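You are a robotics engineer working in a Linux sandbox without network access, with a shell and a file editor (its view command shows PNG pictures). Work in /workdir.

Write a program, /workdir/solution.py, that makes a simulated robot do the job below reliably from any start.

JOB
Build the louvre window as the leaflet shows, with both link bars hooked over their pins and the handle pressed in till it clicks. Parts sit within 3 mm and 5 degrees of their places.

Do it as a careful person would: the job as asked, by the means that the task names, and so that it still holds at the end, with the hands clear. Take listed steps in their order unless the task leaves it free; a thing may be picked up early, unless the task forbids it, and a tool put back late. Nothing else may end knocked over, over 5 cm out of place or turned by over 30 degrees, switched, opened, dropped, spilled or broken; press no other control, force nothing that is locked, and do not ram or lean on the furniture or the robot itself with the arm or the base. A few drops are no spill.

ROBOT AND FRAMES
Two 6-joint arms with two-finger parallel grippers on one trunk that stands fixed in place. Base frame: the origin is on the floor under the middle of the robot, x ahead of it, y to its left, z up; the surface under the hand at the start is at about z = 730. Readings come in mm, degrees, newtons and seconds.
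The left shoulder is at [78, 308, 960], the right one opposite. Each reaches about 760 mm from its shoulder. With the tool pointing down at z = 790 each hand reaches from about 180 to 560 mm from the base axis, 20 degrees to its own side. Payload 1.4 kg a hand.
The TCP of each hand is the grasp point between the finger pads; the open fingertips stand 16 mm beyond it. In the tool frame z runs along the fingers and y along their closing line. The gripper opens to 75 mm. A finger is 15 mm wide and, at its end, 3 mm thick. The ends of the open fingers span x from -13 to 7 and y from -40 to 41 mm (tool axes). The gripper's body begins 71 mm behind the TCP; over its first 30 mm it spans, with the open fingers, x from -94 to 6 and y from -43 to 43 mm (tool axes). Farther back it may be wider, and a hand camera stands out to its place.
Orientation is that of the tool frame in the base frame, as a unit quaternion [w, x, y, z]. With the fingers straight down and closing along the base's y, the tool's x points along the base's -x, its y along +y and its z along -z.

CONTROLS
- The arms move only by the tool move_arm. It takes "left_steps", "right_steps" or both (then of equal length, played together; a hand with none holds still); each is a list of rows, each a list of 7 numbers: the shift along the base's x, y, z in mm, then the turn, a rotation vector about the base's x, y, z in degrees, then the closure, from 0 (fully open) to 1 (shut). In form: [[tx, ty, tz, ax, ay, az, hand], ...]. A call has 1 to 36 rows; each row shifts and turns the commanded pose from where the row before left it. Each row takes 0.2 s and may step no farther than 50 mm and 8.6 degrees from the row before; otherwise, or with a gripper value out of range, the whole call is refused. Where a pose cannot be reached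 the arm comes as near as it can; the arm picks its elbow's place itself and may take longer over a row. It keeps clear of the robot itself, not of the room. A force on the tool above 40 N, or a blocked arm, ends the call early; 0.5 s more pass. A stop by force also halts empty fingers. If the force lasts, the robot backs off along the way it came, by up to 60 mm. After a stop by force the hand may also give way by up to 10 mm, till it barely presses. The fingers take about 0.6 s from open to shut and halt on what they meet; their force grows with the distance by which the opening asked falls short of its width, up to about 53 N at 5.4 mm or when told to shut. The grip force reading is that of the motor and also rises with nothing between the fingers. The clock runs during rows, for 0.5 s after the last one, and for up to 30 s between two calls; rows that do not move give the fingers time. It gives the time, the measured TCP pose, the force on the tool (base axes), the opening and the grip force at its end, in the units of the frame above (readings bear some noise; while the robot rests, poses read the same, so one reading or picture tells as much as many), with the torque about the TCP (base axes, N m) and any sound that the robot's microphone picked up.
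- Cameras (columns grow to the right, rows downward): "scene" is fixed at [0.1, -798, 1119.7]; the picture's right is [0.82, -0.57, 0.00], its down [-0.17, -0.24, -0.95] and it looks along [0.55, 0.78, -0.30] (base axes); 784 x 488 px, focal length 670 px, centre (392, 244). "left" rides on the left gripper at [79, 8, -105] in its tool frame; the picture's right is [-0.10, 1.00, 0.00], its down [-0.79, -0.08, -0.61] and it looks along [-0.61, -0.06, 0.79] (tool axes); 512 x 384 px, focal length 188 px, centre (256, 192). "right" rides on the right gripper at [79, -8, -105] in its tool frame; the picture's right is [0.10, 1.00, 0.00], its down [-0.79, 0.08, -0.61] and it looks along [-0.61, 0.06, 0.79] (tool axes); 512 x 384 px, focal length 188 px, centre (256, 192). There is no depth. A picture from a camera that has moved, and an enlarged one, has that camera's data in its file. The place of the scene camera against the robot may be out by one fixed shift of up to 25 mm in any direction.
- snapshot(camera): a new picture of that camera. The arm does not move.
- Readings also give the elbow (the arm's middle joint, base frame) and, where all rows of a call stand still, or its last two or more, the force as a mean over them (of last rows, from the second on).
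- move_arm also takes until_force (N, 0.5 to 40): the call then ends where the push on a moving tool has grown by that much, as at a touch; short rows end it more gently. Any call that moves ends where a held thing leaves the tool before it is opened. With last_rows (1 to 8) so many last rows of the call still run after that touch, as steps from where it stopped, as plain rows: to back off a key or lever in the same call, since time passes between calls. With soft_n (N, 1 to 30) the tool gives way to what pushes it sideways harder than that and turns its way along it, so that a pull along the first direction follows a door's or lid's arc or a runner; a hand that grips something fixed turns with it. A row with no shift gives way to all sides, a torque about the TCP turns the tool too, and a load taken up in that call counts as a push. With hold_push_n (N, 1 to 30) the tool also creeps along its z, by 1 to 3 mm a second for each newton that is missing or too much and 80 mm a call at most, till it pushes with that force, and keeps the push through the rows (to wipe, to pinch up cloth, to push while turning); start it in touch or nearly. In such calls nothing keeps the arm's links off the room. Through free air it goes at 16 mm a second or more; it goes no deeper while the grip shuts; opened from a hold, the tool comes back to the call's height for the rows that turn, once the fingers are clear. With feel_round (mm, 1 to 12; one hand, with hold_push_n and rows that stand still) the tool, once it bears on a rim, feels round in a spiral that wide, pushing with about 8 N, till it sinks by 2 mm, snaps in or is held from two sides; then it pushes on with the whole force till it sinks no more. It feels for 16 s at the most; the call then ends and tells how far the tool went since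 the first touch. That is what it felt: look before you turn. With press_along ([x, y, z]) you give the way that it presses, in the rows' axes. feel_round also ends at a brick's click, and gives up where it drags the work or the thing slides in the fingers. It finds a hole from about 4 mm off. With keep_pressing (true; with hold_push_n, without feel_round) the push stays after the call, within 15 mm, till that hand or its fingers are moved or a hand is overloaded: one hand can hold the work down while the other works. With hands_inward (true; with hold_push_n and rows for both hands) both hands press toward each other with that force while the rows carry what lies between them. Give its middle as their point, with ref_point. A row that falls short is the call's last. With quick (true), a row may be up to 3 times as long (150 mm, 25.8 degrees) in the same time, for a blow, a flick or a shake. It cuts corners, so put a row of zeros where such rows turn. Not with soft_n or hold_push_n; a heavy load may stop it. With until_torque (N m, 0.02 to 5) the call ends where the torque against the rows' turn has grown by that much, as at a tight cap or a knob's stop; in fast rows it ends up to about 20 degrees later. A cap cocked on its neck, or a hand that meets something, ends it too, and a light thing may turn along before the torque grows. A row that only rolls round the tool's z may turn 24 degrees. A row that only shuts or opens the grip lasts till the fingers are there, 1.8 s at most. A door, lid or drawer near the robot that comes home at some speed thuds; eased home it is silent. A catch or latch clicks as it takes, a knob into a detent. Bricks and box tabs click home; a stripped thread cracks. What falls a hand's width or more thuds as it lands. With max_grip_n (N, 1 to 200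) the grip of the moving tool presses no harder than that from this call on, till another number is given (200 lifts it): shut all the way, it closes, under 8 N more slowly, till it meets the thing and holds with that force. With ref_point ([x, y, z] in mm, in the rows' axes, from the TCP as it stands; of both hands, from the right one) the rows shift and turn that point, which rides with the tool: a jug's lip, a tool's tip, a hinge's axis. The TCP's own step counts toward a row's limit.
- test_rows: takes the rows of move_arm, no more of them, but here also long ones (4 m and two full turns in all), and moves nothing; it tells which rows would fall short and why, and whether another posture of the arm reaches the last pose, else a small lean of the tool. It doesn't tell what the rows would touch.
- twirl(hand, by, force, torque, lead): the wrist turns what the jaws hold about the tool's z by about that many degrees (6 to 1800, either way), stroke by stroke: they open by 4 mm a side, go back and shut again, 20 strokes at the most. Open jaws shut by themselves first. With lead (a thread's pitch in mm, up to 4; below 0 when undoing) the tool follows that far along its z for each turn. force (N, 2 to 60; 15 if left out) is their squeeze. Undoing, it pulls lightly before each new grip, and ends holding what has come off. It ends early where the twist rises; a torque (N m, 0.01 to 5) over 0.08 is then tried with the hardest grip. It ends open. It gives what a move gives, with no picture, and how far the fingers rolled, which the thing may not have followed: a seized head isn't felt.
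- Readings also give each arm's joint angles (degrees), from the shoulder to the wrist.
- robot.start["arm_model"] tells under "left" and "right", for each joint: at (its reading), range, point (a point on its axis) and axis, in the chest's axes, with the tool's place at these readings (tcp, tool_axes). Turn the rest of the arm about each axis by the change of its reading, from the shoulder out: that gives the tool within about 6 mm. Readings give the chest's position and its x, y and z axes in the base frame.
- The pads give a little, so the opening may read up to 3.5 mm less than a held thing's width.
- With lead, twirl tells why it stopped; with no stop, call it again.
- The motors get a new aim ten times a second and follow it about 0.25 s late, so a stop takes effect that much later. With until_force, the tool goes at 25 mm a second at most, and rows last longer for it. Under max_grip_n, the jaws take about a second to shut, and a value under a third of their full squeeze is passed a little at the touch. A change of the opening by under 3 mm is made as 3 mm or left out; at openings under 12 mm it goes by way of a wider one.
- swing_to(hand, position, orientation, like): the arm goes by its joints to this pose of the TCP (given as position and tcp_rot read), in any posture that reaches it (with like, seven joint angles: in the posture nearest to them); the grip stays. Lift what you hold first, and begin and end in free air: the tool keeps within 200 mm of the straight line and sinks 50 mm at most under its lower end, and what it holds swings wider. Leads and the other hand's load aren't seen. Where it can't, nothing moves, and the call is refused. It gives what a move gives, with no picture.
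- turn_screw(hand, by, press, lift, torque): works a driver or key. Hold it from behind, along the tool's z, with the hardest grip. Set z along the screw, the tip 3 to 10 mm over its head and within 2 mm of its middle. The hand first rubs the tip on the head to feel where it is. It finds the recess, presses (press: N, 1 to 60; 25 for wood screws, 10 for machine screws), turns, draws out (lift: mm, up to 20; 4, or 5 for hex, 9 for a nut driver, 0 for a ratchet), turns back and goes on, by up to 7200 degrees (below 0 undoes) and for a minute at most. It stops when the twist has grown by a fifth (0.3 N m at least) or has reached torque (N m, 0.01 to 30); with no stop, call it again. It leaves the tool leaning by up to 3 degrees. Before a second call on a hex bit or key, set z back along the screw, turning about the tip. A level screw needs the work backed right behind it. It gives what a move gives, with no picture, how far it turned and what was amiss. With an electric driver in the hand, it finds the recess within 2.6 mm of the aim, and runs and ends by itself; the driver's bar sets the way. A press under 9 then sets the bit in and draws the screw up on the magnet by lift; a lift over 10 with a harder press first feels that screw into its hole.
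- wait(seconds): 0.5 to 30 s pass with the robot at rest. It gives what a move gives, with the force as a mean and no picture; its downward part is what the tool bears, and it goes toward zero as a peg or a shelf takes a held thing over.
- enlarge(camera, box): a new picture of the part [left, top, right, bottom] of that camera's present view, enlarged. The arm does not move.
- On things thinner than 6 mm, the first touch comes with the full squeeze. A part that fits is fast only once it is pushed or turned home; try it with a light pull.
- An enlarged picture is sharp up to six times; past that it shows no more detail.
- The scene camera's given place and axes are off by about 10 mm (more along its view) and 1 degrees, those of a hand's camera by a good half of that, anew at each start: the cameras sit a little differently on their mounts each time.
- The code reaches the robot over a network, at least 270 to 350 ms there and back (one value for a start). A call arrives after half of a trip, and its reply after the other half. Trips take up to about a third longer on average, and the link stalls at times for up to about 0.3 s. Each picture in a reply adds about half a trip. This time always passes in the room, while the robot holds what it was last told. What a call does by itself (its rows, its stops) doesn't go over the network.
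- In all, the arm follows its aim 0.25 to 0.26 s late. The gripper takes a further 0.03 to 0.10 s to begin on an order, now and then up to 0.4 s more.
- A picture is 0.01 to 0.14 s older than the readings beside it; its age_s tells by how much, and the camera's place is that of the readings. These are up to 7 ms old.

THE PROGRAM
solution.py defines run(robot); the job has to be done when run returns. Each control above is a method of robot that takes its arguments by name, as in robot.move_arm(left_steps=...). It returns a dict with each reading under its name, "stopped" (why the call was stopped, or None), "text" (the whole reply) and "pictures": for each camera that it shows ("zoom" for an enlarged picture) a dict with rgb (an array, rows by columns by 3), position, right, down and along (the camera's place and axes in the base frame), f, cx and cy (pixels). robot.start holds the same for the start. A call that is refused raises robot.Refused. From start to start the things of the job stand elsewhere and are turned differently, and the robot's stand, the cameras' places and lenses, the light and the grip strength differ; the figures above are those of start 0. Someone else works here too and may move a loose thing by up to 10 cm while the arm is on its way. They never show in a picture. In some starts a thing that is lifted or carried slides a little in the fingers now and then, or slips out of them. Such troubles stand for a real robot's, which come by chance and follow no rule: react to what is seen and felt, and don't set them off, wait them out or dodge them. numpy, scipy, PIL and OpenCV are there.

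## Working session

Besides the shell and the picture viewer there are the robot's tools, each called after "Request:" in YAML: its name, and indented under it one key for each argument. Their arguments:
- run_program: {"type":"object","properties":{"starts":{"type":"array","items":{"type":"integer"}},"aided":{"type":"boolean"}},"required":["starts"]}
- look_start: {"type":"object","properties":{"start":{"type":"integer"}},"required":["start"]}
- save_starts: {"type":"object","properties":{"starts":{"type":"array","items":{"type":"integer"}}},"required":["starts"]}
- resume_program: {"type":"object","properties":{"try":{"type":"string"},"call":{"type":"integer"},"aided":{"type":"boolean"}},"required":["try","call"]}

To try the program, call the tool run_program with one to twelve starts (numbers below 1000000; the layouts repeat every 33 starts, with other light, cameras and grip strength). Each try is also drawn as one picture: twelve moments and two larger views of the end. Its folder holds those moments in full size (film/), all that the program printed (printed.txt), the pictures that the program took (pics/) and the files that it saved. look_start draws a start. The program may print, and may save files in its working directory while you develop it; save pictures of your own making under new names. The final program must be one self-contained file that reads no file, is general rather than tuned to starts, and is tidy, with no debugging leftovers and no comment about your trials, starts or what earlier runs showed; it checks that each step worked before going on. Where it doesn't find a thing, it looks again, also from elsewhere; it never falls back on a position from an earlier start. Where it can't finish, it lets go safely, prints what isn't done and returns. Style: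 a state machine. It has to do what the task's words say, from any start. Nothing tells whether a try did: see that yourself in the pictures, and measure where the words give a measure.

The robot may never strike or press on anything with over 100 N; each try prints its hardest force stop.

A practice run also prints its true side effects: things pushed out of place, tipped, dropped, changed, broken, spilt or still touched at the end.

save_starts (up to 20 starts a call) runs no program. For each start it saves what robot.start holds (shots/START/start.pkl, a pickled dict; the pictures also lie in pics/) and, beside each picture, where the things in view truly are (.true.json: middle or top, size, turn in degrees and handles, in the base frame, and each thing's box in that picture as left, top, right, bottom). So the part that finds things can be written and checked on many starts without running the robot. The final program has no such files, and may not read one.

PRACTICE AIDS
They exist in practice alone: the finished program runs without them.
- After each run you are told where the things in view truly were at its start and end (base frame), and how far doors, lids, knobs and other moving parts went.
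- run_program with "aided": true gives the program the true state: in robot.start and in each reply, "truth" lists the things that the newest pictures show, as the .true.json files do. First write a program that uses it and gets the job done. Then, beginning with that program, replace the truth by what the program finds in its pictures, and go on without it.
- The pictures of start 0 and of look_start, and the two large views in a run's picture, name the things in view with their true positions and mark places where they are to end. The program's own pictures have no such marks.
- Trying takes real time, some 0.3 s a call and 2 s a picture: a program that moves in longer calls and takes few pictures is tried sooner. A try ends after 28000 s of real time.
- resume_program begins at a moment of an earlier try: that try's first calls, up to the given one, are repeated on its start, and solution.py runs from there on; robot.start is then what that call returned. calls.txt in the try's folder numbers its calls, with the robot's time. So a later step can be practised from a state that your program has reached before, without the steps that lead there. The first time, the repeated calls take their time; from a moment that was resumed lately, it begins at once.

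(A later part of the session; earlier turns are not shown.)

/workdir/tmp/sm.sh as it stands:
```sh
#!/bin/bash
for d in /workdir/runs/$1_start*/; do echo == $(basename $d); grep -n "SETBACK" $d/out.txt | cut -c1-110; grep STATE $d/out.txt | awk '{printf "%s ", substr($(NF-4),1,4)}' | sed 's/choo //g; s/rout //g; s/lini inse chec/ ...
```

Request:
run_program:
  starts: [1030,1031,1032,1035,1037,1040,1041,1042,1044,1045,1047,1052]
  aided: true

```text
start 1030: the program ran to its end; ended at 347 s after 113 calls; force stops 0; side effects: none; picture: runs/035_start1030/film.png
truly, at the start (base frame, mm): louvre frame middle [393.0, 46.0, 761.0], turned -98.0 degrees; glass slat middle [462.0, 350.0, 786.0], turned 0.0 degrees; glass slat middle [462.0, 295.0, 786.0], turned 0.0 degrees; glass slat middle [462.0, 240.0, 786.0], turned 0.0 degrees; slat clip middle [283.0, -157.0, 738.0], turned -109.0 degrees; slat clip middle [550.0, -467.0, 738.0], turned 154.0 degrees; slat clip middle [293.0, -329.0, 738.0], turned -8.0 degrees; slat clip middle [422.0, -378.0, 738.0], turned 134.0 degrees; slat clip middle [430.0, -418.0, 738.0], turned -46.0 degrees; slat clip middle [262.0, -274.0, 738.0], turned -23.0 degrees; link bar middle [462.0, -297.0, 748.0], turned -90.0 degrees; link bar middle [462.0, -337.0, 748.0], turned -90.0 degrees; louvre handle middle [554.0, -207.0, 776.0], turned 90.0 degrees; green plug middle [280.0, 679.0, 738.0], turned 0.0 degrees; blue mailer left inner wall middle [357.0, -495.0, 731.0], turned to 0.0 degrees (shut 90.0, open 0.0); blue mailer left wall top middle [357.0, -526.0, 731.0], turned to 0.0 degrees (shut 90.0, open 0.0)
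truly, at the end (base frame, mm): louvre frame middle [393.0, 46.0, 761.0], turned -98.0 degrees; glass slat middle [462.0, 350.0, 786.0], turned 0.0 degrees; glass slat middle [462.0, 295.0, 786.0], turned 0.0 degrees; glass slat middle [462.0, 240.0, 786.0], turned 0.0 degrees; slat clip middle [283.0, -157.0, 738.0], turned -109.0 degrees; slat clip middle [550.0, -467.0, 738.0], turned 154.0 degrees; slat clip middle [293.0, -329.0, 738.0], turned -8.0 degrees; slat clip middle [413.0, -386.0, 738.0], turned 137.0 degrees; slat clip middle [430.0, -419.0, 738.0], turned -45.0 degrees; slat clip middle [262.0, -274.0, 738.0], turned -23.0 degrees; link bar middle [462.0, -298.0, 748.0], turned -90.0 degrees; link bar middle [494.0, -370.0, 741.0], turned -7.0 degrees; louvre handle middle [554.0, -207.0, 776.0], turned 90.0 degrees; blue mailer left inner wall middle [357.0, -495.0, 731.0], turned to 0.0 degrees (shut 90.0, open 0.0); blue mailer left wall top middle [357.0, -526.0, 731.0], turned to 0.0 degrees (shut 90.0, open 0.0); blue mailer left front ear middle [274.0, -563.0, 731.0], turned to -0.0 degrees (shut 90.0, open 0.0)
truly, parts that move: blue mailer left inner wall turns from 90 (shut) to 0 (open) degrees: 0 at the start, 0 to 0 on the way, 0 at the end; blue mailer left wall top turns from 90 (shut) to 0 (open) degrees: 0 at the start, 0 to 0 on the way, 0 at the end; blue mailer left front ear turns from 90 (shut) to 0 (open) degrees: -0 at the start, -0 to -0 on the way, -0 at the end; blue mailer left outer wall turns from 90 (shut) to 0 (open) degrees: -0 at the start, -0 to -0 on the way, -0 at the end; blue mailer left back ear turns from 90 (shut) to 0 (open) degrees: 0 at the start, 0 to 0 on the way, 0 at the end; blue mailer left lid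 wing turns from 90 (shut) to 0 (open) degrees: 0 at the start, 0 to 0 on the way, 0 at the end

start 1031: the program ran to its end; ended at 201 s after 80 calls; force stops 0; side effects: lv bar0 is still touched; picture: runs/035_start1031/film.png
truly, at the start (base frame, mm): louvre frame middle [398.0, -60.0, 761.0], turned -88.0 degrees; glass slat middle [412.0, 250.0, 786.0], turned 0.0 degrees; glass slat middle [412.0, 195.0, 786.0], turned 0.0 degrees; glass slat middle [412.0, 140.0, 786.0], turned 0.0 degrees; slat clip middle [517.0, -376.0, 741.0], turned 76.0 degrees; slat clip middle [350.0, -511.0, 738.0], turned 82.0 degrees; slat clip middle [495.0, -482.0, 738.0], turned 60.0 degrees; slat clip middle [432.0, -488.0, 738.0], turned -170.0 degrees; slat clip middle [501.0, -245.0, 740.0], turned 91.0 degrees; slat clip middle [238.0, -383.0, 738.0], turned -147.0 degrees; link bar middle [412.0, -397.0, 748.0], turned -90.0 degrees; link bar middle [412.0, -437.0, 748.0], turned -90.0 degrees; louvre handle middle [504.0, -307.0, 776.0], turned 90.0 degrees; blue mailer left inner wall middle [307.0, -595.0, 731.0], turned to 0.0 degrees (shut 90.0, open 0.0); blue mailer left wall top middle [307.0, -626.0, 731.0], turned to 0.0 degrees (shut 90.0, open 0.0); blue mailer left outer wall middle [307.0, -656.0, 731.0], turned to -0.0 degrees (shut 90.0, open 0.0)
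truly, at the end (base frame, mm): louvre frame middle [398.0, -60.0, 761.0], turned -88.0 degrees; glass slat middle [412.0, 250.0, 786.0], turned 0.0 degrees; glass slat middle [412.0, 195.0, 786.0], turned 0.0 degrees; glass slat middle [412.0, 140.0, 786.0], turned 0.0 degrees; slat clip middle [517.0, -376.0, 741.0], turned 76.0 degrees; slat clip middle [350.0, -511.0, 738.0], turned 82.0 degrees; slat clip middle [495.0, -482.0, 738.0], turned 60.0 degrees; slat clip middle [432.0, -488.0, 738.0], turned -170.0 degrees; slat clip middle [501.0, -245.0, 740.0], turned 91.0 degrees; slat clip middle [238.0, -383.0, 738.0], turned -147.0 degrees; link bar middle [394.0, 55.0, 833.0], turned 92.0 degrees; link bar middle [412.0, -437.0, 748.0], turned -90.0 degrees; louvre handle middle [504.0, -307.0, 776.0], turned 90.0 degrees; louvre leaflet middle [678.0, -23.0, 863.0], turned -90.0 degrees
truly, parts that move: blue mailer left inner wall turns from 90 (shut) to 0 (open) degrees: 0 at the start, 0 to 0 on the way, 0 at the end; blue mailer left wall top turns from 90 (shut) to 0 (open) degrees: 0 at the start, 0 to 0 on the way, 0 at the end; blue mailer left outer wall turns from 90 (shut) to 0 (open) degrees: -0 at the start, -0 to -0 on the way, -0 at the end; blue mailer left lid wing turns from 90 (shut) to 0 (open) degrees: 0 at the start, 0 to 0 on the way, 0 at the end; blue mailer left back ear turns from 90 (shut) to 0 (open) degrees: 0 at the start, 0 to 0 on the way, 0 at the end

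start 1032: the program ran to its end; ended at 516 s after 144 calls; force stops 1, the hardest at 40 N; side effects: none; picture: runs/035_start1032/film.png
truly, at the start (base frame, mm): louvre frame middle [372.0, 47.0, 761.0], turned -86.0 degrees; glass slat middle [412.0, 350.0, 786.0], turned 0.0 degrees; glass slat middle [412.0, 295.0, 786.0], turned 0.0 degrees; glass slat middle [412.0, 240.0, 786.0], turned 0.0 degrees; slat clip middle [352.0, -217.0, 744.0], turned 1.0 degrees; slat clip middle [277.0, -182.0, 738.0], turned 15.0 degrees; slat clip middle [511.0, -244.0, 781.0], turned -9.0 degrees; slat clip middle [527.0, -437.0, 738.0], turned 166.0 degrees; slat clip middle [611.0, -256.0, 738.0], turned -87.0 degrees; slat clip middle [473.0, -182.0, 744.0], turned 170.0 degrees; link bar middle [412.0, -297.0, 748.0], turned -90.0 degrees; link bar middle [412.0, -337.0, 748.0], turned -90.0 degrees; louvre handle middle [504.0, -207.0, 776.0], turned 90.0 degrees; blue mailer left inner wall middle [307.0, -495.0, 731.0], turned to 0.0 degrees (shut 90.0, open 0.0); blue mailer left wall top middle [307.0, -526.0, 731.0], turned to 0.0 degrees (shut 90.0, open 0.0); blue mailer left front ear middle [224.0, -563.0, 731.0], turned to -0.0 degrees (shut 90.0, open 0.0)
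truly, at the end (base frame, mm): louvre frame middle [372.0, 47.0, 761.0], turned -86.0 degrees; glass slat middle [412.0, 350.0, 786.0], turned 0.0 degrees; glass slat middle [412.0, 295.0, 786.0], turned 0.0 degrees; glass slat middle [412.0, 240.0, 786.0], turned 0.0 degrees; slat clip middle [352.0, -217.0, 744.0], turned 1.0 degrees; slat clip middle [277.0, -182.0, 738.0], turned 15.0 degrees; slat clip middle [511.0, -226.0, 780.0], turned 4.0 degrees; slat clip middle [527.0, -437.0, 738.0], turned 166.0 degrees; slat clip middle [616.0, -228.0, 738.0], turned -87.0 degrees; slat clip middle [473.0, -182.0, 744.0], turned 170.0 degrees; link bar middle [560.0, -290.0, 732.0], turned -100.0 degrees; link bar middle [412.0, -338.0, 748.0], turned -90.0 degrees; louvre handle middle [504.0, -204.0, 776.0], turned 90.0 degrees; blue mailer left inner wall middle [307.0, -495.0, 731.0], turned to 0.0 degrees (shut 90.0, open 0.0); blue mailer left wall top middle [307.0, -526.0, 731.0], turned to 0.0 degrees (shut 90.0, open 0.0); blue mailer left outer wall middle [307.0, -556.0, 731.0], turned to -0.0 degrees (shut 90.0, open 0.0)
truly, parts that move: blue mailer left inner wall turns from 90 (shut) to 0 (open) degrees: 0 at the start, 0 to 0 on the way, 0 at the end; blue mailer left wall top turns from 90 (shut) to 0 (open) degrees: 0 at the start, 0 to 0 on the way, 0 at the end; blue mailer left front ear turns from 90 (shut) to 0 (open) degrees: -0 at the start, -0 to -0 on the way, -0 at the end; blue mailer left outer wall turns from 90 (shut) to 0 (open) degrees: -0 at the start, -0 to -0 on the way, -0 at the end; blue mailer left lid wing turns from 90 (shut) to 0 (open) degrees: 0 at the start, 0 to 0 on the way, 0 at the end; blue mailer left back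 ear turns from 90 (shut) to 0 (open) degrees: 0 at the start, 0 to 0 on the way, 0 at the end; blue mailer lid turns from 90 (shut) to 0 (open) degrees: -0 at the start, -0 to -0 on the way, -0 at the end

start 1035: the program ran to its end; ended at 229 s after 92 calls; force stops 0; side effects: none; picture: runs/035_start1035/film.png
truly, at the start (base frame, mm): louvre frame middle [415.0, 84.0, 761.0], turned -91.0 degrees; glass slat middle [462.0, 400.0, 786.0], turned 0.0 degrees; glass slat middle [462.0, 345.0, 786.0], turned 0.0 degrees; glass slat middle [462.0, 290.0, 786.0], turned 0.0 degrees; slat clip middle [415.0, -77.0, 770.0], turned -3.0 degrees; slat clip middle [377.0, -358.0, 738.0], turned 24.0 degrees; slat clip middle [505.0, -379.0, 738.0], turned 41.0 degrees; slat clip middle [277.0, -228.0, 738.0], turned 106.0 degrees; slat clip middle [315.0, -135.0, 740.0], turned 143.0 degrees; slat clip middle [675.0, -245.0, 738.0], turned 125.0 degrees; link bar middle [462.0, -247.0, 748.0], turned -90.0 degrees; link bar middle [462.0, -287.0, 748.0], turned -90.0 degrees; louvre handle middle [554.0, -157.0, 776.0], turned 90.0 degrees; blue mailer left front ear middle [275.0, -513.0, 731.0], turned to -0.0 degrees (shut 90.0, open 0.0); blue mailer left wall top middle [357.0, -475.0, 731.0], turned to 0.0 degrees (shut 90.0, open 0.0); blue mailer left outer wall middle [357.0, -506.0, 731.0], turned to -0.0 degrees (shut 90.0, open 0.0)
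truly, at the end (base frame, mm): louvre frame middle [415.0, 84.0, 761.0], turned -91.0 degrees; glass slat middle [462.0, 400.0, 786.0], turned 0.0 degrees; glass slat middle [462.0, 345.0, 786.0], turned 0.0 degrees; glass slat middle [462.0, 290.0, 786.0], turned 0.0 degrees; slat clip middle [505.0, 189.0, 780.0], turned 89.0 degrees; slat clip middle [377.0, -358.0, 738.0], turned 24.0 degrees; slat clip middle [505.0, -379.0, 738.0], turned 41.0 degrees; slat clip middle [277.0, -228.0, 738.0], turned 106.0 degrees; slat clip middle [315.0, -135.0, 740.0], turned 143.0 degrees; slat clip middle [675.0, -245.0, 738.0], turned 125.0 degrees; link bar middle [462.0, -247.0, 748.0], turned -90.0 degrees; link bar middle [462.0, -287.0, 748.0], turned -90.0 degrees; louvre handle middle [554.0, -157.0, 776.0], turned 90.0 degrees; blue mailer left inner wall middle [357.0, -445.0, 731.0], turned to 0.0 degrees (shut 90.0, open 0.0); blue mailer left wall top middle [357.0, -475.0, 731.0], turned to 0.0 degrees (shut 90.0, open 0.0); blue mailer left front ear middle [275.0, -513.0, 731.0], turned to -0.0 degrees (shut 90.0, open 0.0)
truly, parts that move: blue mailer left front ear turns from 90 (shut) to 0 (open) degrees: -0 at the start, -0 to -0 on the way, -0 at the end; blue mailer left wall top turns from 90 (shut) to 0 (open) degrees: 0 at the start, 0 to 0 on the way, 0 at the end; blue mailer left outer wall turns from 90 (shut) to 0 (open) degrees: -0 at the start, -0 to -0 on the way, -0 at the end; blue mailer left inner wall turns from 90 (shut) to 0 (open) degrees: 0 at the start, 0 to 0 on the way, 0 at the end; blue mailer left lid wing turns from 90 (shut) to 0 (open) degrees: 0 at the start, 0 to 0 on the way, 0 at the end; blue mailer left back ear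 turns from 90 (shut) to 0 (open) degrees: 0 at the start, 0 to 0 on the way, 0 at the end

start 1037: the program ran to its end; ended at 223 s after 90 calls; force stops 0; side effects: none; picture: runs/035_start1037/film.png
truly, at the start (base frame, mm): louvre frame middle [433.0, 38.0, 761.0], turned -91.0 degrees; glass slat middle [462.0, 350.0, 786.0], turned 0.0 degrees; glass slat middle [462.0, 295.0, 786.0], turned 0.0 degrees; glass slat middle [462.0, 240.0, 786.0], turned 0.0 degrees; slat clip middle [330.0, -189.0, 739.0], turned 24.0 degrees; slat clip middle [576.0, -433.0, 738.0], turned -161.0 degrees; slat clip middle [276.0, -196.0, 738.0], turned -136.0 degrees; slat clip middle [542.0, -268.0, 741.0], turned 90.0 degrees; slat clip middle [468.0, -202.0, 781.0], turned -19.0 degrees; slat clip middle [459.0, -380.0, 738.0], turned -85.0 degrees; link bar middle [462.0, -297.0, 748.0], turned -90.0 degrees; link bar middle [462.0, -337.0, 748.0], turned -90.0 degrees; louvre handle middle [554.0, -207.0, 776.0], turned 90.0 degrees; blue mailer left inner wall middle [357.0, -495.0, 731.0], turned to 0.0 degrees (shut 90.0, open 0.0); blue mailer left wall top middle [357.0, -526.0, 731.0], turned to 0.0 degrees (shut 90.0, open 0.0); louvre leaflet middle [717.0, 36.0, 863.0], turned -90.0 degrees
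truly, at the end (base frame, mm): louvre frame middle [433.0, 38.0, 761.0], turned -91.0 degrees; glass slat middle [462.0, 350.0, 786.0], turned 0.0 degrees; glass slat middle [462.0, 295.0, 786.0], turned 0.0 degrees; glass slat middle [462.0, 240.0, 786.0], turned 0.0 degrees; slat clip middle [330.0, -189.0, 739.0], turned 24.0 degrees; slat clip middle [576.0, -433.0, 738.0], turned -161.0 degrees; slat clip middle [276.0, -196.0, 738.0], turned -136.0 degrees; slat clip middle [542.0, -268.0, 741.0], turned 90.0 degrees; slat clip middle [435.0, 145.0, 780.0], turned 89.0 degrees; slat clip middle [459.0, -380.0, 738.0], turned -85.0 degrees; link bar middle [462.0, -297.0, 748.0], turned -90.0 degrees; link bar middle [462.0, -337.0, 748.0], turned -90.0 degrees; louvre handle middle [554.0, -207.0, 776.0], turned 90.0 degrees; blue mailer left inner wall middle [357.0, -495.0, 731.0], turned to 0.0 degrees (shut 90.0, open 0.0); blue mailer left wall top middle [357.0, -526.0, 731.0], turned to 0.0 degrees (shut 90.0, open 0.0); blue mailer left front ear middle [274.0, -563.0, 731.0], turned to -0.0 degrees (shut 90.0, open 0.0)
truly, parts that move: blue mailer left inner wall turns from 90 (shut) to 0 (open) degrees: 0 at the start, 0 to 0 on the way, 0 at the end; blue mailer left wall top turns from 90 (shut) to 0 (open) degrees: 0 at the start, 0 to 0 on the way, 0 at the end; blue mailer left front ear turns from 90 (shut) to 0 (open) degrees: -0 at the start, -0 to -0 on the way, -0 at the end; blue mailer left back ear turns from 90 (shut) to 0 (open) degrees: 0 at the start, 0 to 0 on the way, 0 at the end; blue mailer left lid wing turns from 90 (shut) to 0 (open) degrees: 0 at the start, 0 to 0 on the way, 0 at the end; blue mailer left outer wall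 turns from 90 (shut) to 0 (open) degrees: -0 at the start, -0 to -0 on the way, -0 at the end

start 1040: the program ran to its end; ended at 216 s after 88 calls; force stops 0; side effects: none; picture: runs/035_start1040/film.png
truly, at the start (base frame, mm): louvre frame middle [341.0, -70.0, 761.0], turned -92.0 degrees; glass slat middle [412.0, 250.0, 786.0], turned 0.0 degrees; glass slat middle [412.0, 195.0, 786.0], turned 0.0 degrees; glass slat middle [412.0, 140.0, 786.0], turned 0.0 degrees; slat clip middle [349.0, -476.0, 738.0], turned -95.0 degrees; slat clip middle [569.0, -473.0, 738.0], turned -57.0 degrees; slat clip middle [285.0, -356.0, 738.0], turned -177.0 degrees; slat clip middle [526.0, -370.0, 741.0], turned -111.0 degrees; slat clip middle [462.0, -292.0, 781.0], turned 142.0 degrees; slat clip middle [239.0, -291.0, 738.0], turned -172.0 degrees; link bar middle [412.0, -397.0, 748.0], turned -90.0 degrees; link bar middle [412.0, -437.0, 748.0], turned -90.0 degrees; louvre handle middle [504.0, -307.0, 776.0], turned 90.0 degrees; blue mailer left inner wall middle [307.0, -595.0, 731.0], turned to 0.0 degrees (shut 90.0, open 0.0); green plug middle [230.0, 579.0, 738.0], turned 0.0 degrees; blue mailer left wall top middle [307.0, -626.0, 731.0], turned to 0.0 degrees (shut 90.0, open 0.0)
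truly, at the end (base frame, mm): louvre frame middle [341.0, -70.0, 761.0], turned -92.0 degrees; glass slat middle [412.0, 250.0, 786.0], turned 0.0 degrees; glass slat middle [412.0, 195.0, 786.0], turned 0.0 degrees; glass slat middle [412.0, 140.0, 786.0], turned 0.0 degrees; slat clip middle [349.0, -476.0, 738.0], turned -95.0 degrees; slat clip middle [569.0, -473.0, 738.0], turned -57.0 degrees; slat clip middle [285.0, -356.0, 738.0], turned -177.0 degrees; slat clip middle [526.0, -370.0, 741.0], turned -111.0 degrees; slat clip middle [257.0, 39.0, 780.0], turned 89.0 degrees; slat clip middle [239.0, -291.0, 738.0], turned -172.0 degrees; link bar middle [412.0, -397.0, 748.0], turned -90.0 degrees; link bar middle [412.0, -437.0, 748.0], turned -90.0 degrees; louvre handle middle [504.0, -307.0, 776.0], turned 90.0 degrees; blue mailer left inner wall middle [307.0, -595.0, 731.0], turned to 0.0 degrees (shut 90.0, open 0.0); blue mailer left wall top middle [307.0, -626.0, 731.0], turned to 0.0 degrees (shut 90.0, open 0.0); blue mailer left outer wall middle [307.0, -656.0, 731.0], turned to -0.0 degrees (shut 90.0, open 0.0)
truly, parts that move: blue mailer left inner wall turns from 90 (shut) to 0 (open) degrees: 0 at the start, 0 to 0 on the way, 0 at the end; blue mailer left wall top turns from 90 (shut) to 0 (open) degrees: 0 at the start, 0 to 0 on the way, 0 at the end; blue mailer left outer wall turns from 90 (shut) to 0 (open) degrees: -0 at the start, -0 to -0 on the way, -0 at the end; blue mailer back wall turns from 90 (shut) to 0 (open) degrees: -0 at the start, -0 to -0 on the way, -0 at the end

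start 1041: the program ran to its end; ended at 329 s after 97 calls; force stops 0; side effects: none; picture: runs/035_start1041/film.png
truly, at the start (base frame, mm): louvre frame middle [419.0, -27.0, 761.0], turned -91.0 degrees; glass slat middle [462.0, 300.0, 786.0], turned 0.0 degrees; glass slat middle [462.0, 245.0, 786.0], turned 0.0 degrees; glass slat middle [462.0, 190.0, 786.0], turned 0.0 degrees; slat clip middle [278.0, -247.0, 738.0], turned 24.0 degrees; slat clip middle [403.0, -257.0, 744.0], turned -91.0 degrees; slat clip middle [440.0, -327.0, 746.0], turned 169.0 degrees; slat clip middle [285.0, -362.0, 738.0], turned 91.0 degrees; slat clip middle [469.0, -473.0, 738.0], turned 116.0 degrees; slat clip middle [609.0, -258.0, 740.0], turned -110.0 degrees; link bar middle [462.0, -348.0, 748.0], turned -90.0 degrees; link bar middle [462.0, -387.0, 748.0], turned -90.0 degrees; louvre handle middle [554.0, -257.0, 776.0], turned 90.0 degrees; green plug middle [280.0, 629.0, 738.0], turned 0.0 degrees; blue mailer left inner wall middle [357.0, -545.0, 731.0], turned to 0.0 degrees (shut 90.0, open 0.0); blue mailer left wall top middle [357.0, -576.0, 731.0], turned to 0.0 degrees (shut 90.0, open 0.0)
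truly, at the end (base frame, mm): louvre frame middle [419.0, -27.0, 761.0], turned -91.0 degrees; glass slat middle [462.0, 300.0, 786.0], turned 0.0 degrees; glass slat middle [462.0, 245.0, 786.0], turned 0.0 degrees; glass slat middle [462.0, 190.0, 786.0], turned 0.0 degrees; slat clip middle [322.0, -248.0, 738.0], turned 174.0 degrees; slat clip middle [403.0, -257.0, 744.0], turned -91.0 degrees; slat clip middle [440.0, -327.0, 746.0], turned 169.0 degrees; slat clip middle [285.0, -362.0, 738.0], turned 91.0 degrees; slat clip middle [469.0, -473.0, 738.0], turned 116.0 degrees; slat clip middle [609.0, -258.0, 740.0], turned -110.0 degrees; link bar middle [462.0, -348.0, 748.0], turned -90.0 degrees; link bar middle [462.0, -387.0, 748.0], turned -90.0 degrees; louvre handle middle [554.0, -257.0, 776.0], turned 90.0 degrees; blue mailer left inner wall middle [357.0, -545.0, 731.0], turned to 0.0 degrees (shut 90.0, open 0.0); blue mailer left wall top middle [357.0, -576.0, 731.0], turned to 0.0 degrees (shut 90.0, open 0.0); blue mailer left outer wall middle [357.0, -606.0, 731.0], turned to -0.0 degrees (shut 90.0, open 0.0)
truly, parts that move: blue mailer left inner wall turns from 90 (shut) to 0 (open) degrees: 0 at the start, 0 to 0 on the way, 0 at the end; blue mailer left wall top turns from 90 (shut) to 0 (open) degrees: 0 at the start, 0 to 0 on the way, 0 at the end; blue mailer left front ear turns from 90 (shut) to 0 (open) degrees: -0 at the start, -0 to -0 on the way, -0 at the end; blue mailer left back ear turns from 90 (shut) to 0 (open) degrees: 0 at the start, 0 to 0 on the way, 0 at the end; blue mailer left outer wall turns from 90 (shut) to 0 (open) degrees: -0 at the start, -0 to -0 on the way, -0 at the end

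start 1042: the program ran to its end; ended at 272 s after 103 calls; force stops 0; side effects: none; picture: runs/035_start1042/film.png
truly, at the start (base frame, mm): louvre frame middle [343.0, 47.0, 761.0], turned -90.0 degrees; glass slat middle [412.0, 350.0, 786.0], turned 0.0 degrees; glass slat middle [412.0, 295.0, 786.0], turned 0.0 degrees; glass slat middle [412.0, 240.0, 786.0], turned 0.0 degrees; slat clip middle [383.0, -393.0, 738.0], turned 19.0 degrees; slat clip middle [672.0, -212.0, 738.0], turned 79.0 degrees; slat clip middle [360.0, -268.0, 748.0], turned -120.0 degrees; slat clip middle [266.0, -207.0, 739.0], turned -91.0 degrees; slat clip middle [344.0, -393.0, 738.0], turned -160.0 degrees; slat clip middle [238.0, -293.0, 738.0], turned -9.0 degrees; link bar middle [412.0, -297.0, 748.0], turned -90.0 degrees; link bar middle [412.0, -337.0, 748.0], turned -90.0 degrees; louvre handle middle [504.0, -207.0, 776.0], turned 90.0 degrees; green plug middle [230.0, 679.0, 738.0], turned 0.0 degrees; blue mailer left inner wall middle [307.0, -495.0, 731.0], turned to 0.0 degrees (shut 90.0, open 0.0)
truly, at the end (base frame, mm): louvre frame middle [343.0, 47.0, 761.0], turned -90.0 degrees; glass slat middle [412.0, 350.0, 786.0], turned 0.0 degrees; glass slat middle [412.0, 295.0, 786.0], turned 0.0 degrees; glass slat middle [412.0, 240.0, 786.0], turned 0.0 degrees; slat clip middle [383.0, -393.0, 738.0], turned 19.0 degrees; slat clip middle [672.0, -212.0, 738.0], turned 79.0 degrees; slat clip middle [356.0, -269.0, 746.0], turned -106.0 degrees; slat clip middle [266.0, -207.0, 739.0], turned -91.0 degrees; slat clip middle [344.0, -393.0, 738.0], turned -160.0 degrees; slat clip middle [342.0, -60.0, 780.0], turned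 -90.0 degrees; link bar middle [412.0, -297.0, 748.0], turned -90.0 degrees; link bar middle [412.0, -337.0, 748.0], turned -90.0 degrees; louvre handle middle [504.0, -207.0, 776.0], turned 90.0 degrees; blue mailer left inner wall middle [307.0, -495.0, 731.0], turned to 0.0 degrees (shut 90.0, open 0.0); blue mailer left wall top middle [307.0, -526.0, 731.0], turned to 0.0 degrees (shut 90.0, open 0.0); blue mailer left outer wall middle [307.0, -556.0, 731.0], turned to -0.0 degrees (shut 90.0, open 0.0)
truly, parts that move: blue mailer left inner wall turns from 90 (shut) to 0 (open) degrees: 0 at the start, 0 to 0 on the way, 0 at the end; blue mailer left wall top turns from 90 (shut) to 0 (open) degrees: 0 at the start, 0 to 0 on the way, 0 at the end; blue mailer left outer wall turns from 90 (shut) to 0 (open) degrees: -0 at the start, -0 to -0 on the way, -0 at the end; blue mailer left back ear turns from 90 (shut) to 0 (open) degrees: 0 at the start, 0 to 0 on the way, 0 at the end; blue mailer left front ear turns from 90 (shut) to 0 (open) degrees: -0 at the start, -0 to -0 on the way, -0 at the end

start 1044: the program ran to its end; ended at 215 s after 90 calls; force stops 0; side effects: none; picture: runs/035_start1044/film.png
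truly, at the start (base frame, mm): louvre frame middle [445.0, 92.0, 761.0], turned -89.0 degrees; glass slat middle [462.0, 400.0, 786.0], turned 0.0 degrees; glass slat middle [462.0, 345.0, 786.0], turned 0.0 degrees; glass slat middle [462.0, 290.0, 786.0], turned 0.0 degrees; slat clip middle [543.0, -309.0, 746.0], turned 4.0 degrees; slat clip middle [463.0, -190.0, 744.0], turned -179.0 degrees; slat clip middle [384.0, -337.0, 738.0], turned -15.0 degrees; slat clip middle [501.0, -394.0, 738.0], turned 131.0 degrees; slat clip middle [621.0, -159.0, 738.0], turned 7.0 degrees; slat clip middle [282.0, -102.0, 738.0], turned 90.0 degrees; link bar middle [462.0, -247.0, 748.0], turned -90.0 degrees; link bar middle [462.0, -287.0, 748.0], turned -90.0 degrees; louvre handle middle [554.0, -157.0, 776.0], turned 90.0 degrees; blue mailer left front ear middle [274.0, -513.0, 731.0], turned to -0.0 degrees (shut 90.0, open 0.0); blue mailer left wall top middle [357.0, -476.0, 731.0], turned to 0.0 degrees (shut 90.0, open 0.0); blue mailer left inner wall middle [357.0, -445.0, 731.0], turned to 0.0 degrees (shut 90.0, open 0.0)
truly, at the end (base frame, mm): louvre frame middle [445.0, 92.0, 761.0], turned -89.0 degrees; glass slat middle [462.0, 400.0, 786.0], turned 0.0 degrees; glass slat middle [462.0, 345.0, 786.0], turned 0.0 degrees; glass slat middle [462.0, 290.0, 786.0], turned 0.0 degrees; slat clip middle [543.0, -309.0, 746.0], turned 4.0 degrees; slat clip middle [463.0, -190.0, 744.0], turned -179.0 degrees; slat clip middle [532.0, 200.0, 780.0], turned 91.0 degrees; slat clip middle [501.0, -394.0, 738.0], turned 131.0 degrees; slat clip middle [621.0, -159.0, 738.0], turned 7.0 degrees; slat clip middle [282.0, -102.0, 738.0], turned 90.0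 degrees; link bar middle [462.0, -247.0, 748.0], turned -90.0 degrees; link bar middle [462.0, -287.0, 748.0], turned -90.0 degrees; louvre handle middle [554.0, -157.0, 776.0], turned 90.0 degrees; blue mailer left inner wall middle [357.0, -445.0, 731.0], turned to 0.0 degrees (shut 90.0, open 0.0); blue mailer left wall top middle [357.0, -476.0, 731.0], turned to 0.0 degrees (shut 90.0, open 0.0); blue mailer left front ear middle [274.0, -513.0, 731.0], turned to -0.0 degrees (shut 90.0, open 0.0)
truly, parts that move: blue mailer left front ear turns from 90 (shut) to 0 (open) degrees: -0 at the start, -0 to -0 on the way, -0 at the end; blue mailer left wall top turns from 90 (shut) to 0 (open) degrees: 0 at the start, 0 to 0 on the way, 0 at the end; blue mailer left inner wall turns from 90 (shut) to 0 (open) degrees: 0 at the start, 0 to 0 on the way, 0 at the end; blue mailer left outer wall turns from 90 (shut) to 0 (open) degrees: -0 at the start, -0 to -0 on the way, -0 at the end; blue mailer left back ear turns from 90 (shut) to 0 (open) degrees: 0 at the start, 0 to 0 on the way, 0 at the end; blue mailer left lid wing turns from 90 (shut) to 0 (open) degrees: 0 at the start, 0 to 0 on the way, 0 at the end

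start 1045: the program ran to its end; ended at 241 s after 87 calls; force stops 0; side effects: none; picture: runs/035_start1045/film.png
truly, at the start (base frame, mm): louvre frame middle [339.0, 13.0, 761.0], turned -87.0 degrees; glass slat middle [362.0, 350.0, 786.0], turned 0.0 degrees; glass slat middle [362.0, 295.0, 786.0], turned 0.0 degrees; glass slat middle [362.0, 240.0, 786.0], turned 0.0 degrees; slat clip middle [247.0, -240.0, 753.0], turned 112.0 degrees; slat clip middle [221.0, -222.0, 738.0], turned 160.0 degrees; slat clip middle [573.0, -220.0, 738.0], turned -80.0 degrees; slat clip middle [472.0, -408.0, 738.0], turned 73.0 degrees; slat clip middle [430.0, -242.0, 744.0], turned 17.0 degrees; slat clip middle [200.0, -370.0, 738.0], turned -17.0 degrees; link bar middle [362.0, -297.0, 748.0], turned -90.0 degrees; link bar middle [362.0, -337.0, 748.0], turned -90.0 degrees; louvre handle middle [454.0, -207.0, 776.0], turned 90.0 degrees; blue mailer left inner wall middle [257.0, -495.0, 731.0], turned to 0.0 degrees (shut 90.0, open 0.0); blue mailer left wall top middle [257.0, -526.0, 731.0], turned to 0.0 degrees (shut 90.0, open 0.0); louvre leaflet middle [618.0, 60.0, 863.0], turned -90.0 degrees
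truly, at the end (base frame, mm): louvre frame middle [339.0, 13.0, 761.0], turned -87.0 degrees; glass slat middle [362.0, 350.0, 786.0], turned 0.0 degrees; glass slat middle [362.0, 295.0, 786.0], turned 0.0 degrees; glass slat middle [362.0, 240.0, 786.0], turned 0.0 degrees; slat clip middle [247.0, -240.0, 753.0], turned 112.0 degrees; slat clip middle [221.0, -222.0, 738.0], turned 160.0 degrees; slat clip middle [573.0, -220.0, 738.0], turned -80.0 degrees; slat clip middle [505.0, -13.0, 746.0], turned -74.0 degrees; slat clip middle [430.0, -242.0, 744.0], turned 17.0 degrees; slat clip middle [200.0, -370.0, 738.0], turned -17.0 degrees; link bar middle [362.0, -297.0, 748.0], turned -90.0 degrees; link bar middle [362.0, -337.0, 748.0], turned -90.0 degrees; louvre handle middle [454.0, -207.0, 776.0], turned 90.0 degrees; blue mailer left inner wall middle [257.0, -495.0, 731.0], turned to 0.0 degrees (shut 90.0, open 0.0); blue mailer left wall top middle [257.0, -526.0, 731.0], turned to 0.0 degrees (shut 90.0, open 0.0); blue mailer left outer wall middle [257.0, -556.0, 731.0], turned to -0.0 degrees (shut 90.0, open 0.0)
truly, parts that move: blue mailer left inner wall turns from 90 (shut) to 0 (open) degrees: 0 at the start, 0 to 0 on the way, 0 at the end; blue mailer left wall top turns from 90 (shut) to 0 (open) degrees: 0 at the start, 0 to 0 on the way, 0 at the end; blue mailer left lid wing turns from 90 (shut) to 0 (open) degrees: 0 at the start, 0 to 0 on the way, 0 at the end; blue mailer left outer wall turns from 90 (shut) to 0 (open) degrees: -0 at the start, -0 to -0 on the way, -0 at the end; blue mailer left back ear turns from 90 (shut) to 0 (open) degrees: 0 at the start, 0 to 0 on the way, 0 at the end; blue mailer lid turns from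 90 (shut) to 0 (open) degrees: -0 at the start, -0 to -0 on the way, -0 at the end; blue mailer tuck flap turns from 90 (shut) to 0 (open) degrees: -0 at the start, -0 to -0 on the way, -0 at the end

start 1047: the program ran to its end; ended at 240 s after 92 calls; force stops 0; side effects: none; picture: runs/035_start1047/film.png
truly, at the start (base frame, mm): louvre frame middle [387.0, 75.0, 761.0], turned -90.0 degrees; glass slat middle [412.0, 400.0, 786.0], turned 0.0 degrees; glass slat middle [412.0, 345.0, 786.0], turned 0.0 degrees; glass slat middle [412.0, 290.0, 786.0], turned 0.0 degrees; slat clip middle [555.0, -364.0, 738.0], turned 91.0 degrees; slat clip middle [257.0, -139.0, 738.0], turned -26.0 degrees; slat clip middle [362.0, -157.0, 781.0], turned -50.0 degrees; slat clip middle [217.0, -362.0, 738.0], turned 93.0 degrees; slat clip middle [223.0, -261.0, 738.0], turned 22.0 degrees; slat clip middle [418.0, -134.0, 752.0], turned -89.0 degrees; link bar middle [412.0, -247.0, 748.0], turned -90.0 degrees; link bar middle [412.0, -287.0, 748.0], turned -90.0 degrees; louvre handle middle [504.0, -157.0, 776.0], turned 90.0 degrees; blue mailer left inner wall middle [307.0, -445.0, 731.0], turned to 0.0 degrees (shut 90.0, open 0.0); louvre leaflet middle [663.0, 51.0, 863.0], turned -87.0 degrees; blue mailer left wall top middle [307.0, -476.0, 731.0], turned to 0.0 degrees (shut 90.0, open 0.0)
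truly, at the end (base frame, mm): louvre frame middle [387.0, 75.0, 761.0], turned -90.0 degrees; glass slat middle [412.0, 400.0, 786.0], turned 0.0 degrees; glass slat middle [412.0, 345.0, 786.0], turned 0.0 degrees; glass slat middle [412.0, 290.0, 786.0], turned 0.0 degrees; slat clip middle [555.0, -364.0, 738.0], turned 91.0 degrees; slat clip middle [257.0, -139.0, 738.0], turned -26.0 degrees; slat clip middle [299.0, 182.0, 780.0], turned 90.0 degrees; slat clip middle [217.0, -362.0, 738.0], turned 93.0 degrees; slat clip middle [223.0, -261.0, 738.0], turned 22.0 degrees; slat clip middle [418.0, -134.0, 752.0], turned -72.0 degrees; link bar middle [412.0, -247.0, 748.0], turned -90.0 degrees; link bar middle [412.0, -287.0, 748.0], turned -90.0 degrees; louvre handle middle [504.0, -157.0, 776.0], turned 90.0 degrees; blue mailer left inner wall middle [307.0, -445.0, 731.0], turned to 0.0 degrees (shut 90.0, open 0.0); blue mailer left wall top middle [307.0, -476.0, 731.0], turned to 0.0 degrees (shut 90.0, open 0.0); blue mailer left outer wall middle [307.0, -506.0, 731.0], turned to -0.0 degrees (shut 90.0, open 0.0)
truly, parts that move: blue mailer left inner wall turns from 90 (shut) to 0 (open) degrees: 0 at the start, 0 to 0 on the way, 0 at the end; blue mailer left wall top turns from 90 (shut) to 0 (open) degrees: 0 at the start, 0 to 0 on the way, 0 at the end; blue mailer left front ear turns from 90 (shut) to 0 (open) degrees: -0 at the start, -0 to -0 on the way, -0 at the end; blue mailer left outer wall turns from 90 (shut) to 0 (open) degrees: -0 at the start, -0 to -0 on the way, -0 at the end; blue mailer left lid wing turns from 90 (shut) to 0 (open) degrees: 0 at the start, 0 to 0 on the way, 0 at the end; blue mailer left back ear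 turns from 90 (shut) to 0 (open) degrees: 0 at the start, 0 to 0 on the way, 0 at the end

start 1052: the program ran to its end; ended at 183 s after 81 calls; force stops 0; side effects: none; picture: runs/035_start1052/film.png
truly, at the start (base frame, mm): louvre frame middle [431.0, 45.0, 761.0], turned -93.0 degrees; glass slat middle [462.0, 350.0, 786.0], turned 0.0 degrees; glass slat middle [462.0, 295.0, 786.0], turned 0.0 degrees; glass slat middle [462.0, 240.0, 786.0], turned 0.0 degrees; slat clip middle [297.0, -272.0, 738.0], turned 99.0 degrees; slat clip middle [362.0, -124.0, 766.0], turned -13.0 degrees; slat clip middle [415.0, -402.0, 738.0], turned 11.0 degrees; slat clip middle [283.0, -191.0, 738.0], turned 75.0 degrees; slat clip middle [308.0, -305.0, 738.0], turned -81.0 degrees; slat clip middle [541.0, -429.0, 738.0], turned 27.0 degrees; link bar middle [462.0, -297.0, 748.0], turned -90.0 degrees; link bar middle [462.0, -337.0, 748.0], turned -90.0 degrees; louvre handle middle [554.0, -207.0, 776.0], turned 90.0 degrees; blue mailer left inner wall middle [357.0, -495.0, 731.0], turned to 0.0 degrees (shut 90.0, open 0.0); green plug middle [280.0, 679.0, 738.0], turned 0.0 degrees; blue mailer left wall top middle [357.0, -526.0, 731.0], turned to 0.0 degrees (shut 90.0, open 0.0)
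truly, at the end (base frame, mm): louvre frame middle [431.0, 45.0, 761.0], turned -93.0 degrees; glass slat middle [462.0, 350.0, 786.0], turned 0.0 degrees; glass slat middle [462.0, 295.0, 786.0], turned 0.0 degrees; glass slat middle [462.0, 240.0, 786.0], turned 0.0 degrees; slat clip middle [297.0, -272.0, 738.0], turned 99.0 degrees; slat clip middle [362.0, -124.0, 766.0], turned -13.0 degrees; slat clip middle [415.0, -402.0, 738.0], turned 11.0 degrees; slat clip middle [283.0, -191.0, 738.0], turned 75.0 degrees; slat clip middle [308.0, -305.0, 738.0], turned -81.0 degrees; slat clip middle [541.0, -429.0, 738.0], turned 27.0 degrees; link bar middle [462.0, -297.0, 748.0], turned -90.0 degrees; link bar middle [462.0, -337.0, 748.0], turned -90.0 degrees; louvre handle middle [381.0, -91.0, 815.0], turned -118.0 degrees; blue mailer left inner wall middle [357.0, -495.0, 731.0], turned to 0.0 degrees (shut 90.0, open 0.0); blue mailer left wall top middle [357.0, -526.0, 731.0], turned to 0.0 degrees (shut 90.0, open 0.0); blue mailer left front ear middle [274.0, -563.0, 731.0], turned to -0.0 degrees (shut 90.0, open 0.0)
truly, parts that move: blue mailer left inner wall turns from 90 (shut) to 0 (open) degrees: 0 at the start, 0 to 0 on the way, 0 at the end; blue mailer left wall top turns from 90 (shut) to 0 (open) degrees: 0 at the start, 0 to 0 on the way, 0 at the end; blue mailer left front ear turns from 90 (shut) to 0 (open) degrees: -0 at the start, -0 to -0 on the way, -0 at the end; blue mailer left back ear turns from 90 (shut) to 0 (open) degrees: 0 at the start, 0 to 0 on the way, 0 at the end; blue mailer left lid wing turns from 90 (shut) to 0 (open) degrees: 0 at the start, 0 to 0 on the way, 0 at the end; blue mailer left outer wall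 turns from 90 (shut) to 0 (open) degrees: -0 at the start, -0 to -0 on the way, -0 at the end
```

```bash
cd /workdir; tmp/sm.sh 035 | cut -c1-220 | head -80
```

```text
== 035_start1030
87:[ 569] SETBACK the part has slipped out
114:[ 670] SETBACK the fingers did not close on the part as they should
141:[ 748] SETBACK the fingers did not close on the part as they should
167:[ 820] SETBACK the fingers did not close on the part as they should
209:[ 972] SETBACK the fingers did not close on the part as they should
cali surv pick lini reco sear pick reco sear pick reco sear pick reco sear sear pick reco sear givi park 
Not done: a link bar
== 035_start1031
92:[ 557] SETBACK the part has slipped out
cali surv pick lini reco sear pick pass lini inse 
Not done: a link bar
== 035_start1032
87:[ 539] SETBACK the part has slipped out
161:[ 885] SETBACK the fingers did not close on the part as they should
242:[1182] SETBACK the fingers did not close on the part as they should
cali surv pick lini reco sear drag sear drag sear pick reco sear drag sear drag sear pick reco sear drag sear givi park 
Not done: a link bar
== 035_start1035
86:[ 604] SETBACK the part has slipped out
cali surv pick lini reco sear pick pass OK noti park 
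[ 852]    move right 16 to [ 291.8 -384.
== 035_start1037
87:[ 595] SETBACK the part has slipped out
cali surv pick lini reco sear pick pass OK noti park 
[ 824]    move right 16 to [ 300.  -387.
== 035_start1040
93:[ 617] SETBACK the part has slipped out
cali surv pick lini reco sear pick pass OK noti park 
[ 808]    move right 17 to [ 290.5 -384.
== 035_start1041
88:[ 588] SETBACK the part has slipped out
135:[ 747] SETBACK the clip is not where it was
159:[ 817] SETBACK the clip is not where it was
198:[ 918] SETBACK the clip is not where it was
cali surv pick pass reco sear drag sear pick reco sear pick reco sear sear pick reco sear givi park 
Not done: a clip in the jamb with the bu
== 035_start1042
86:[ 579] SETBACK the part has slipped out
cali surv pick pass reco sear sear sear pick pass OK noti park 
[ 888]    move right 17 to [ 297.1 -385.
== 035_start1044
85:[ 576] SETBACK the part has slipped out
cali surv pick pass reco sear pick pass OK noti park 
[ 782]    move right 17 to [ 303.3 -385.
== 035_start1045
86:[ 565] SETBACK the part has slipped out
170:[ 776] SETBACK the left hand finds no place to look from
cali surv pick pass reco sear sear sear sear sear sear sear reco sear givi park 
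Not done: a clip in the jamb without the
== 035_start1047
99:[ 642] SETBACK the part has slipped out
cali surv sear pick lini reco sear pick pass OK noti park 
[ 829]    move right 17 to [ 298.8 -385.
== 035_start1052
86:[ 487] SETBACK the part has slipped out
cali surv pick lini reco sear pick OK noti park 
[ 659]    move right 22 to [ 292.9 -387.
```

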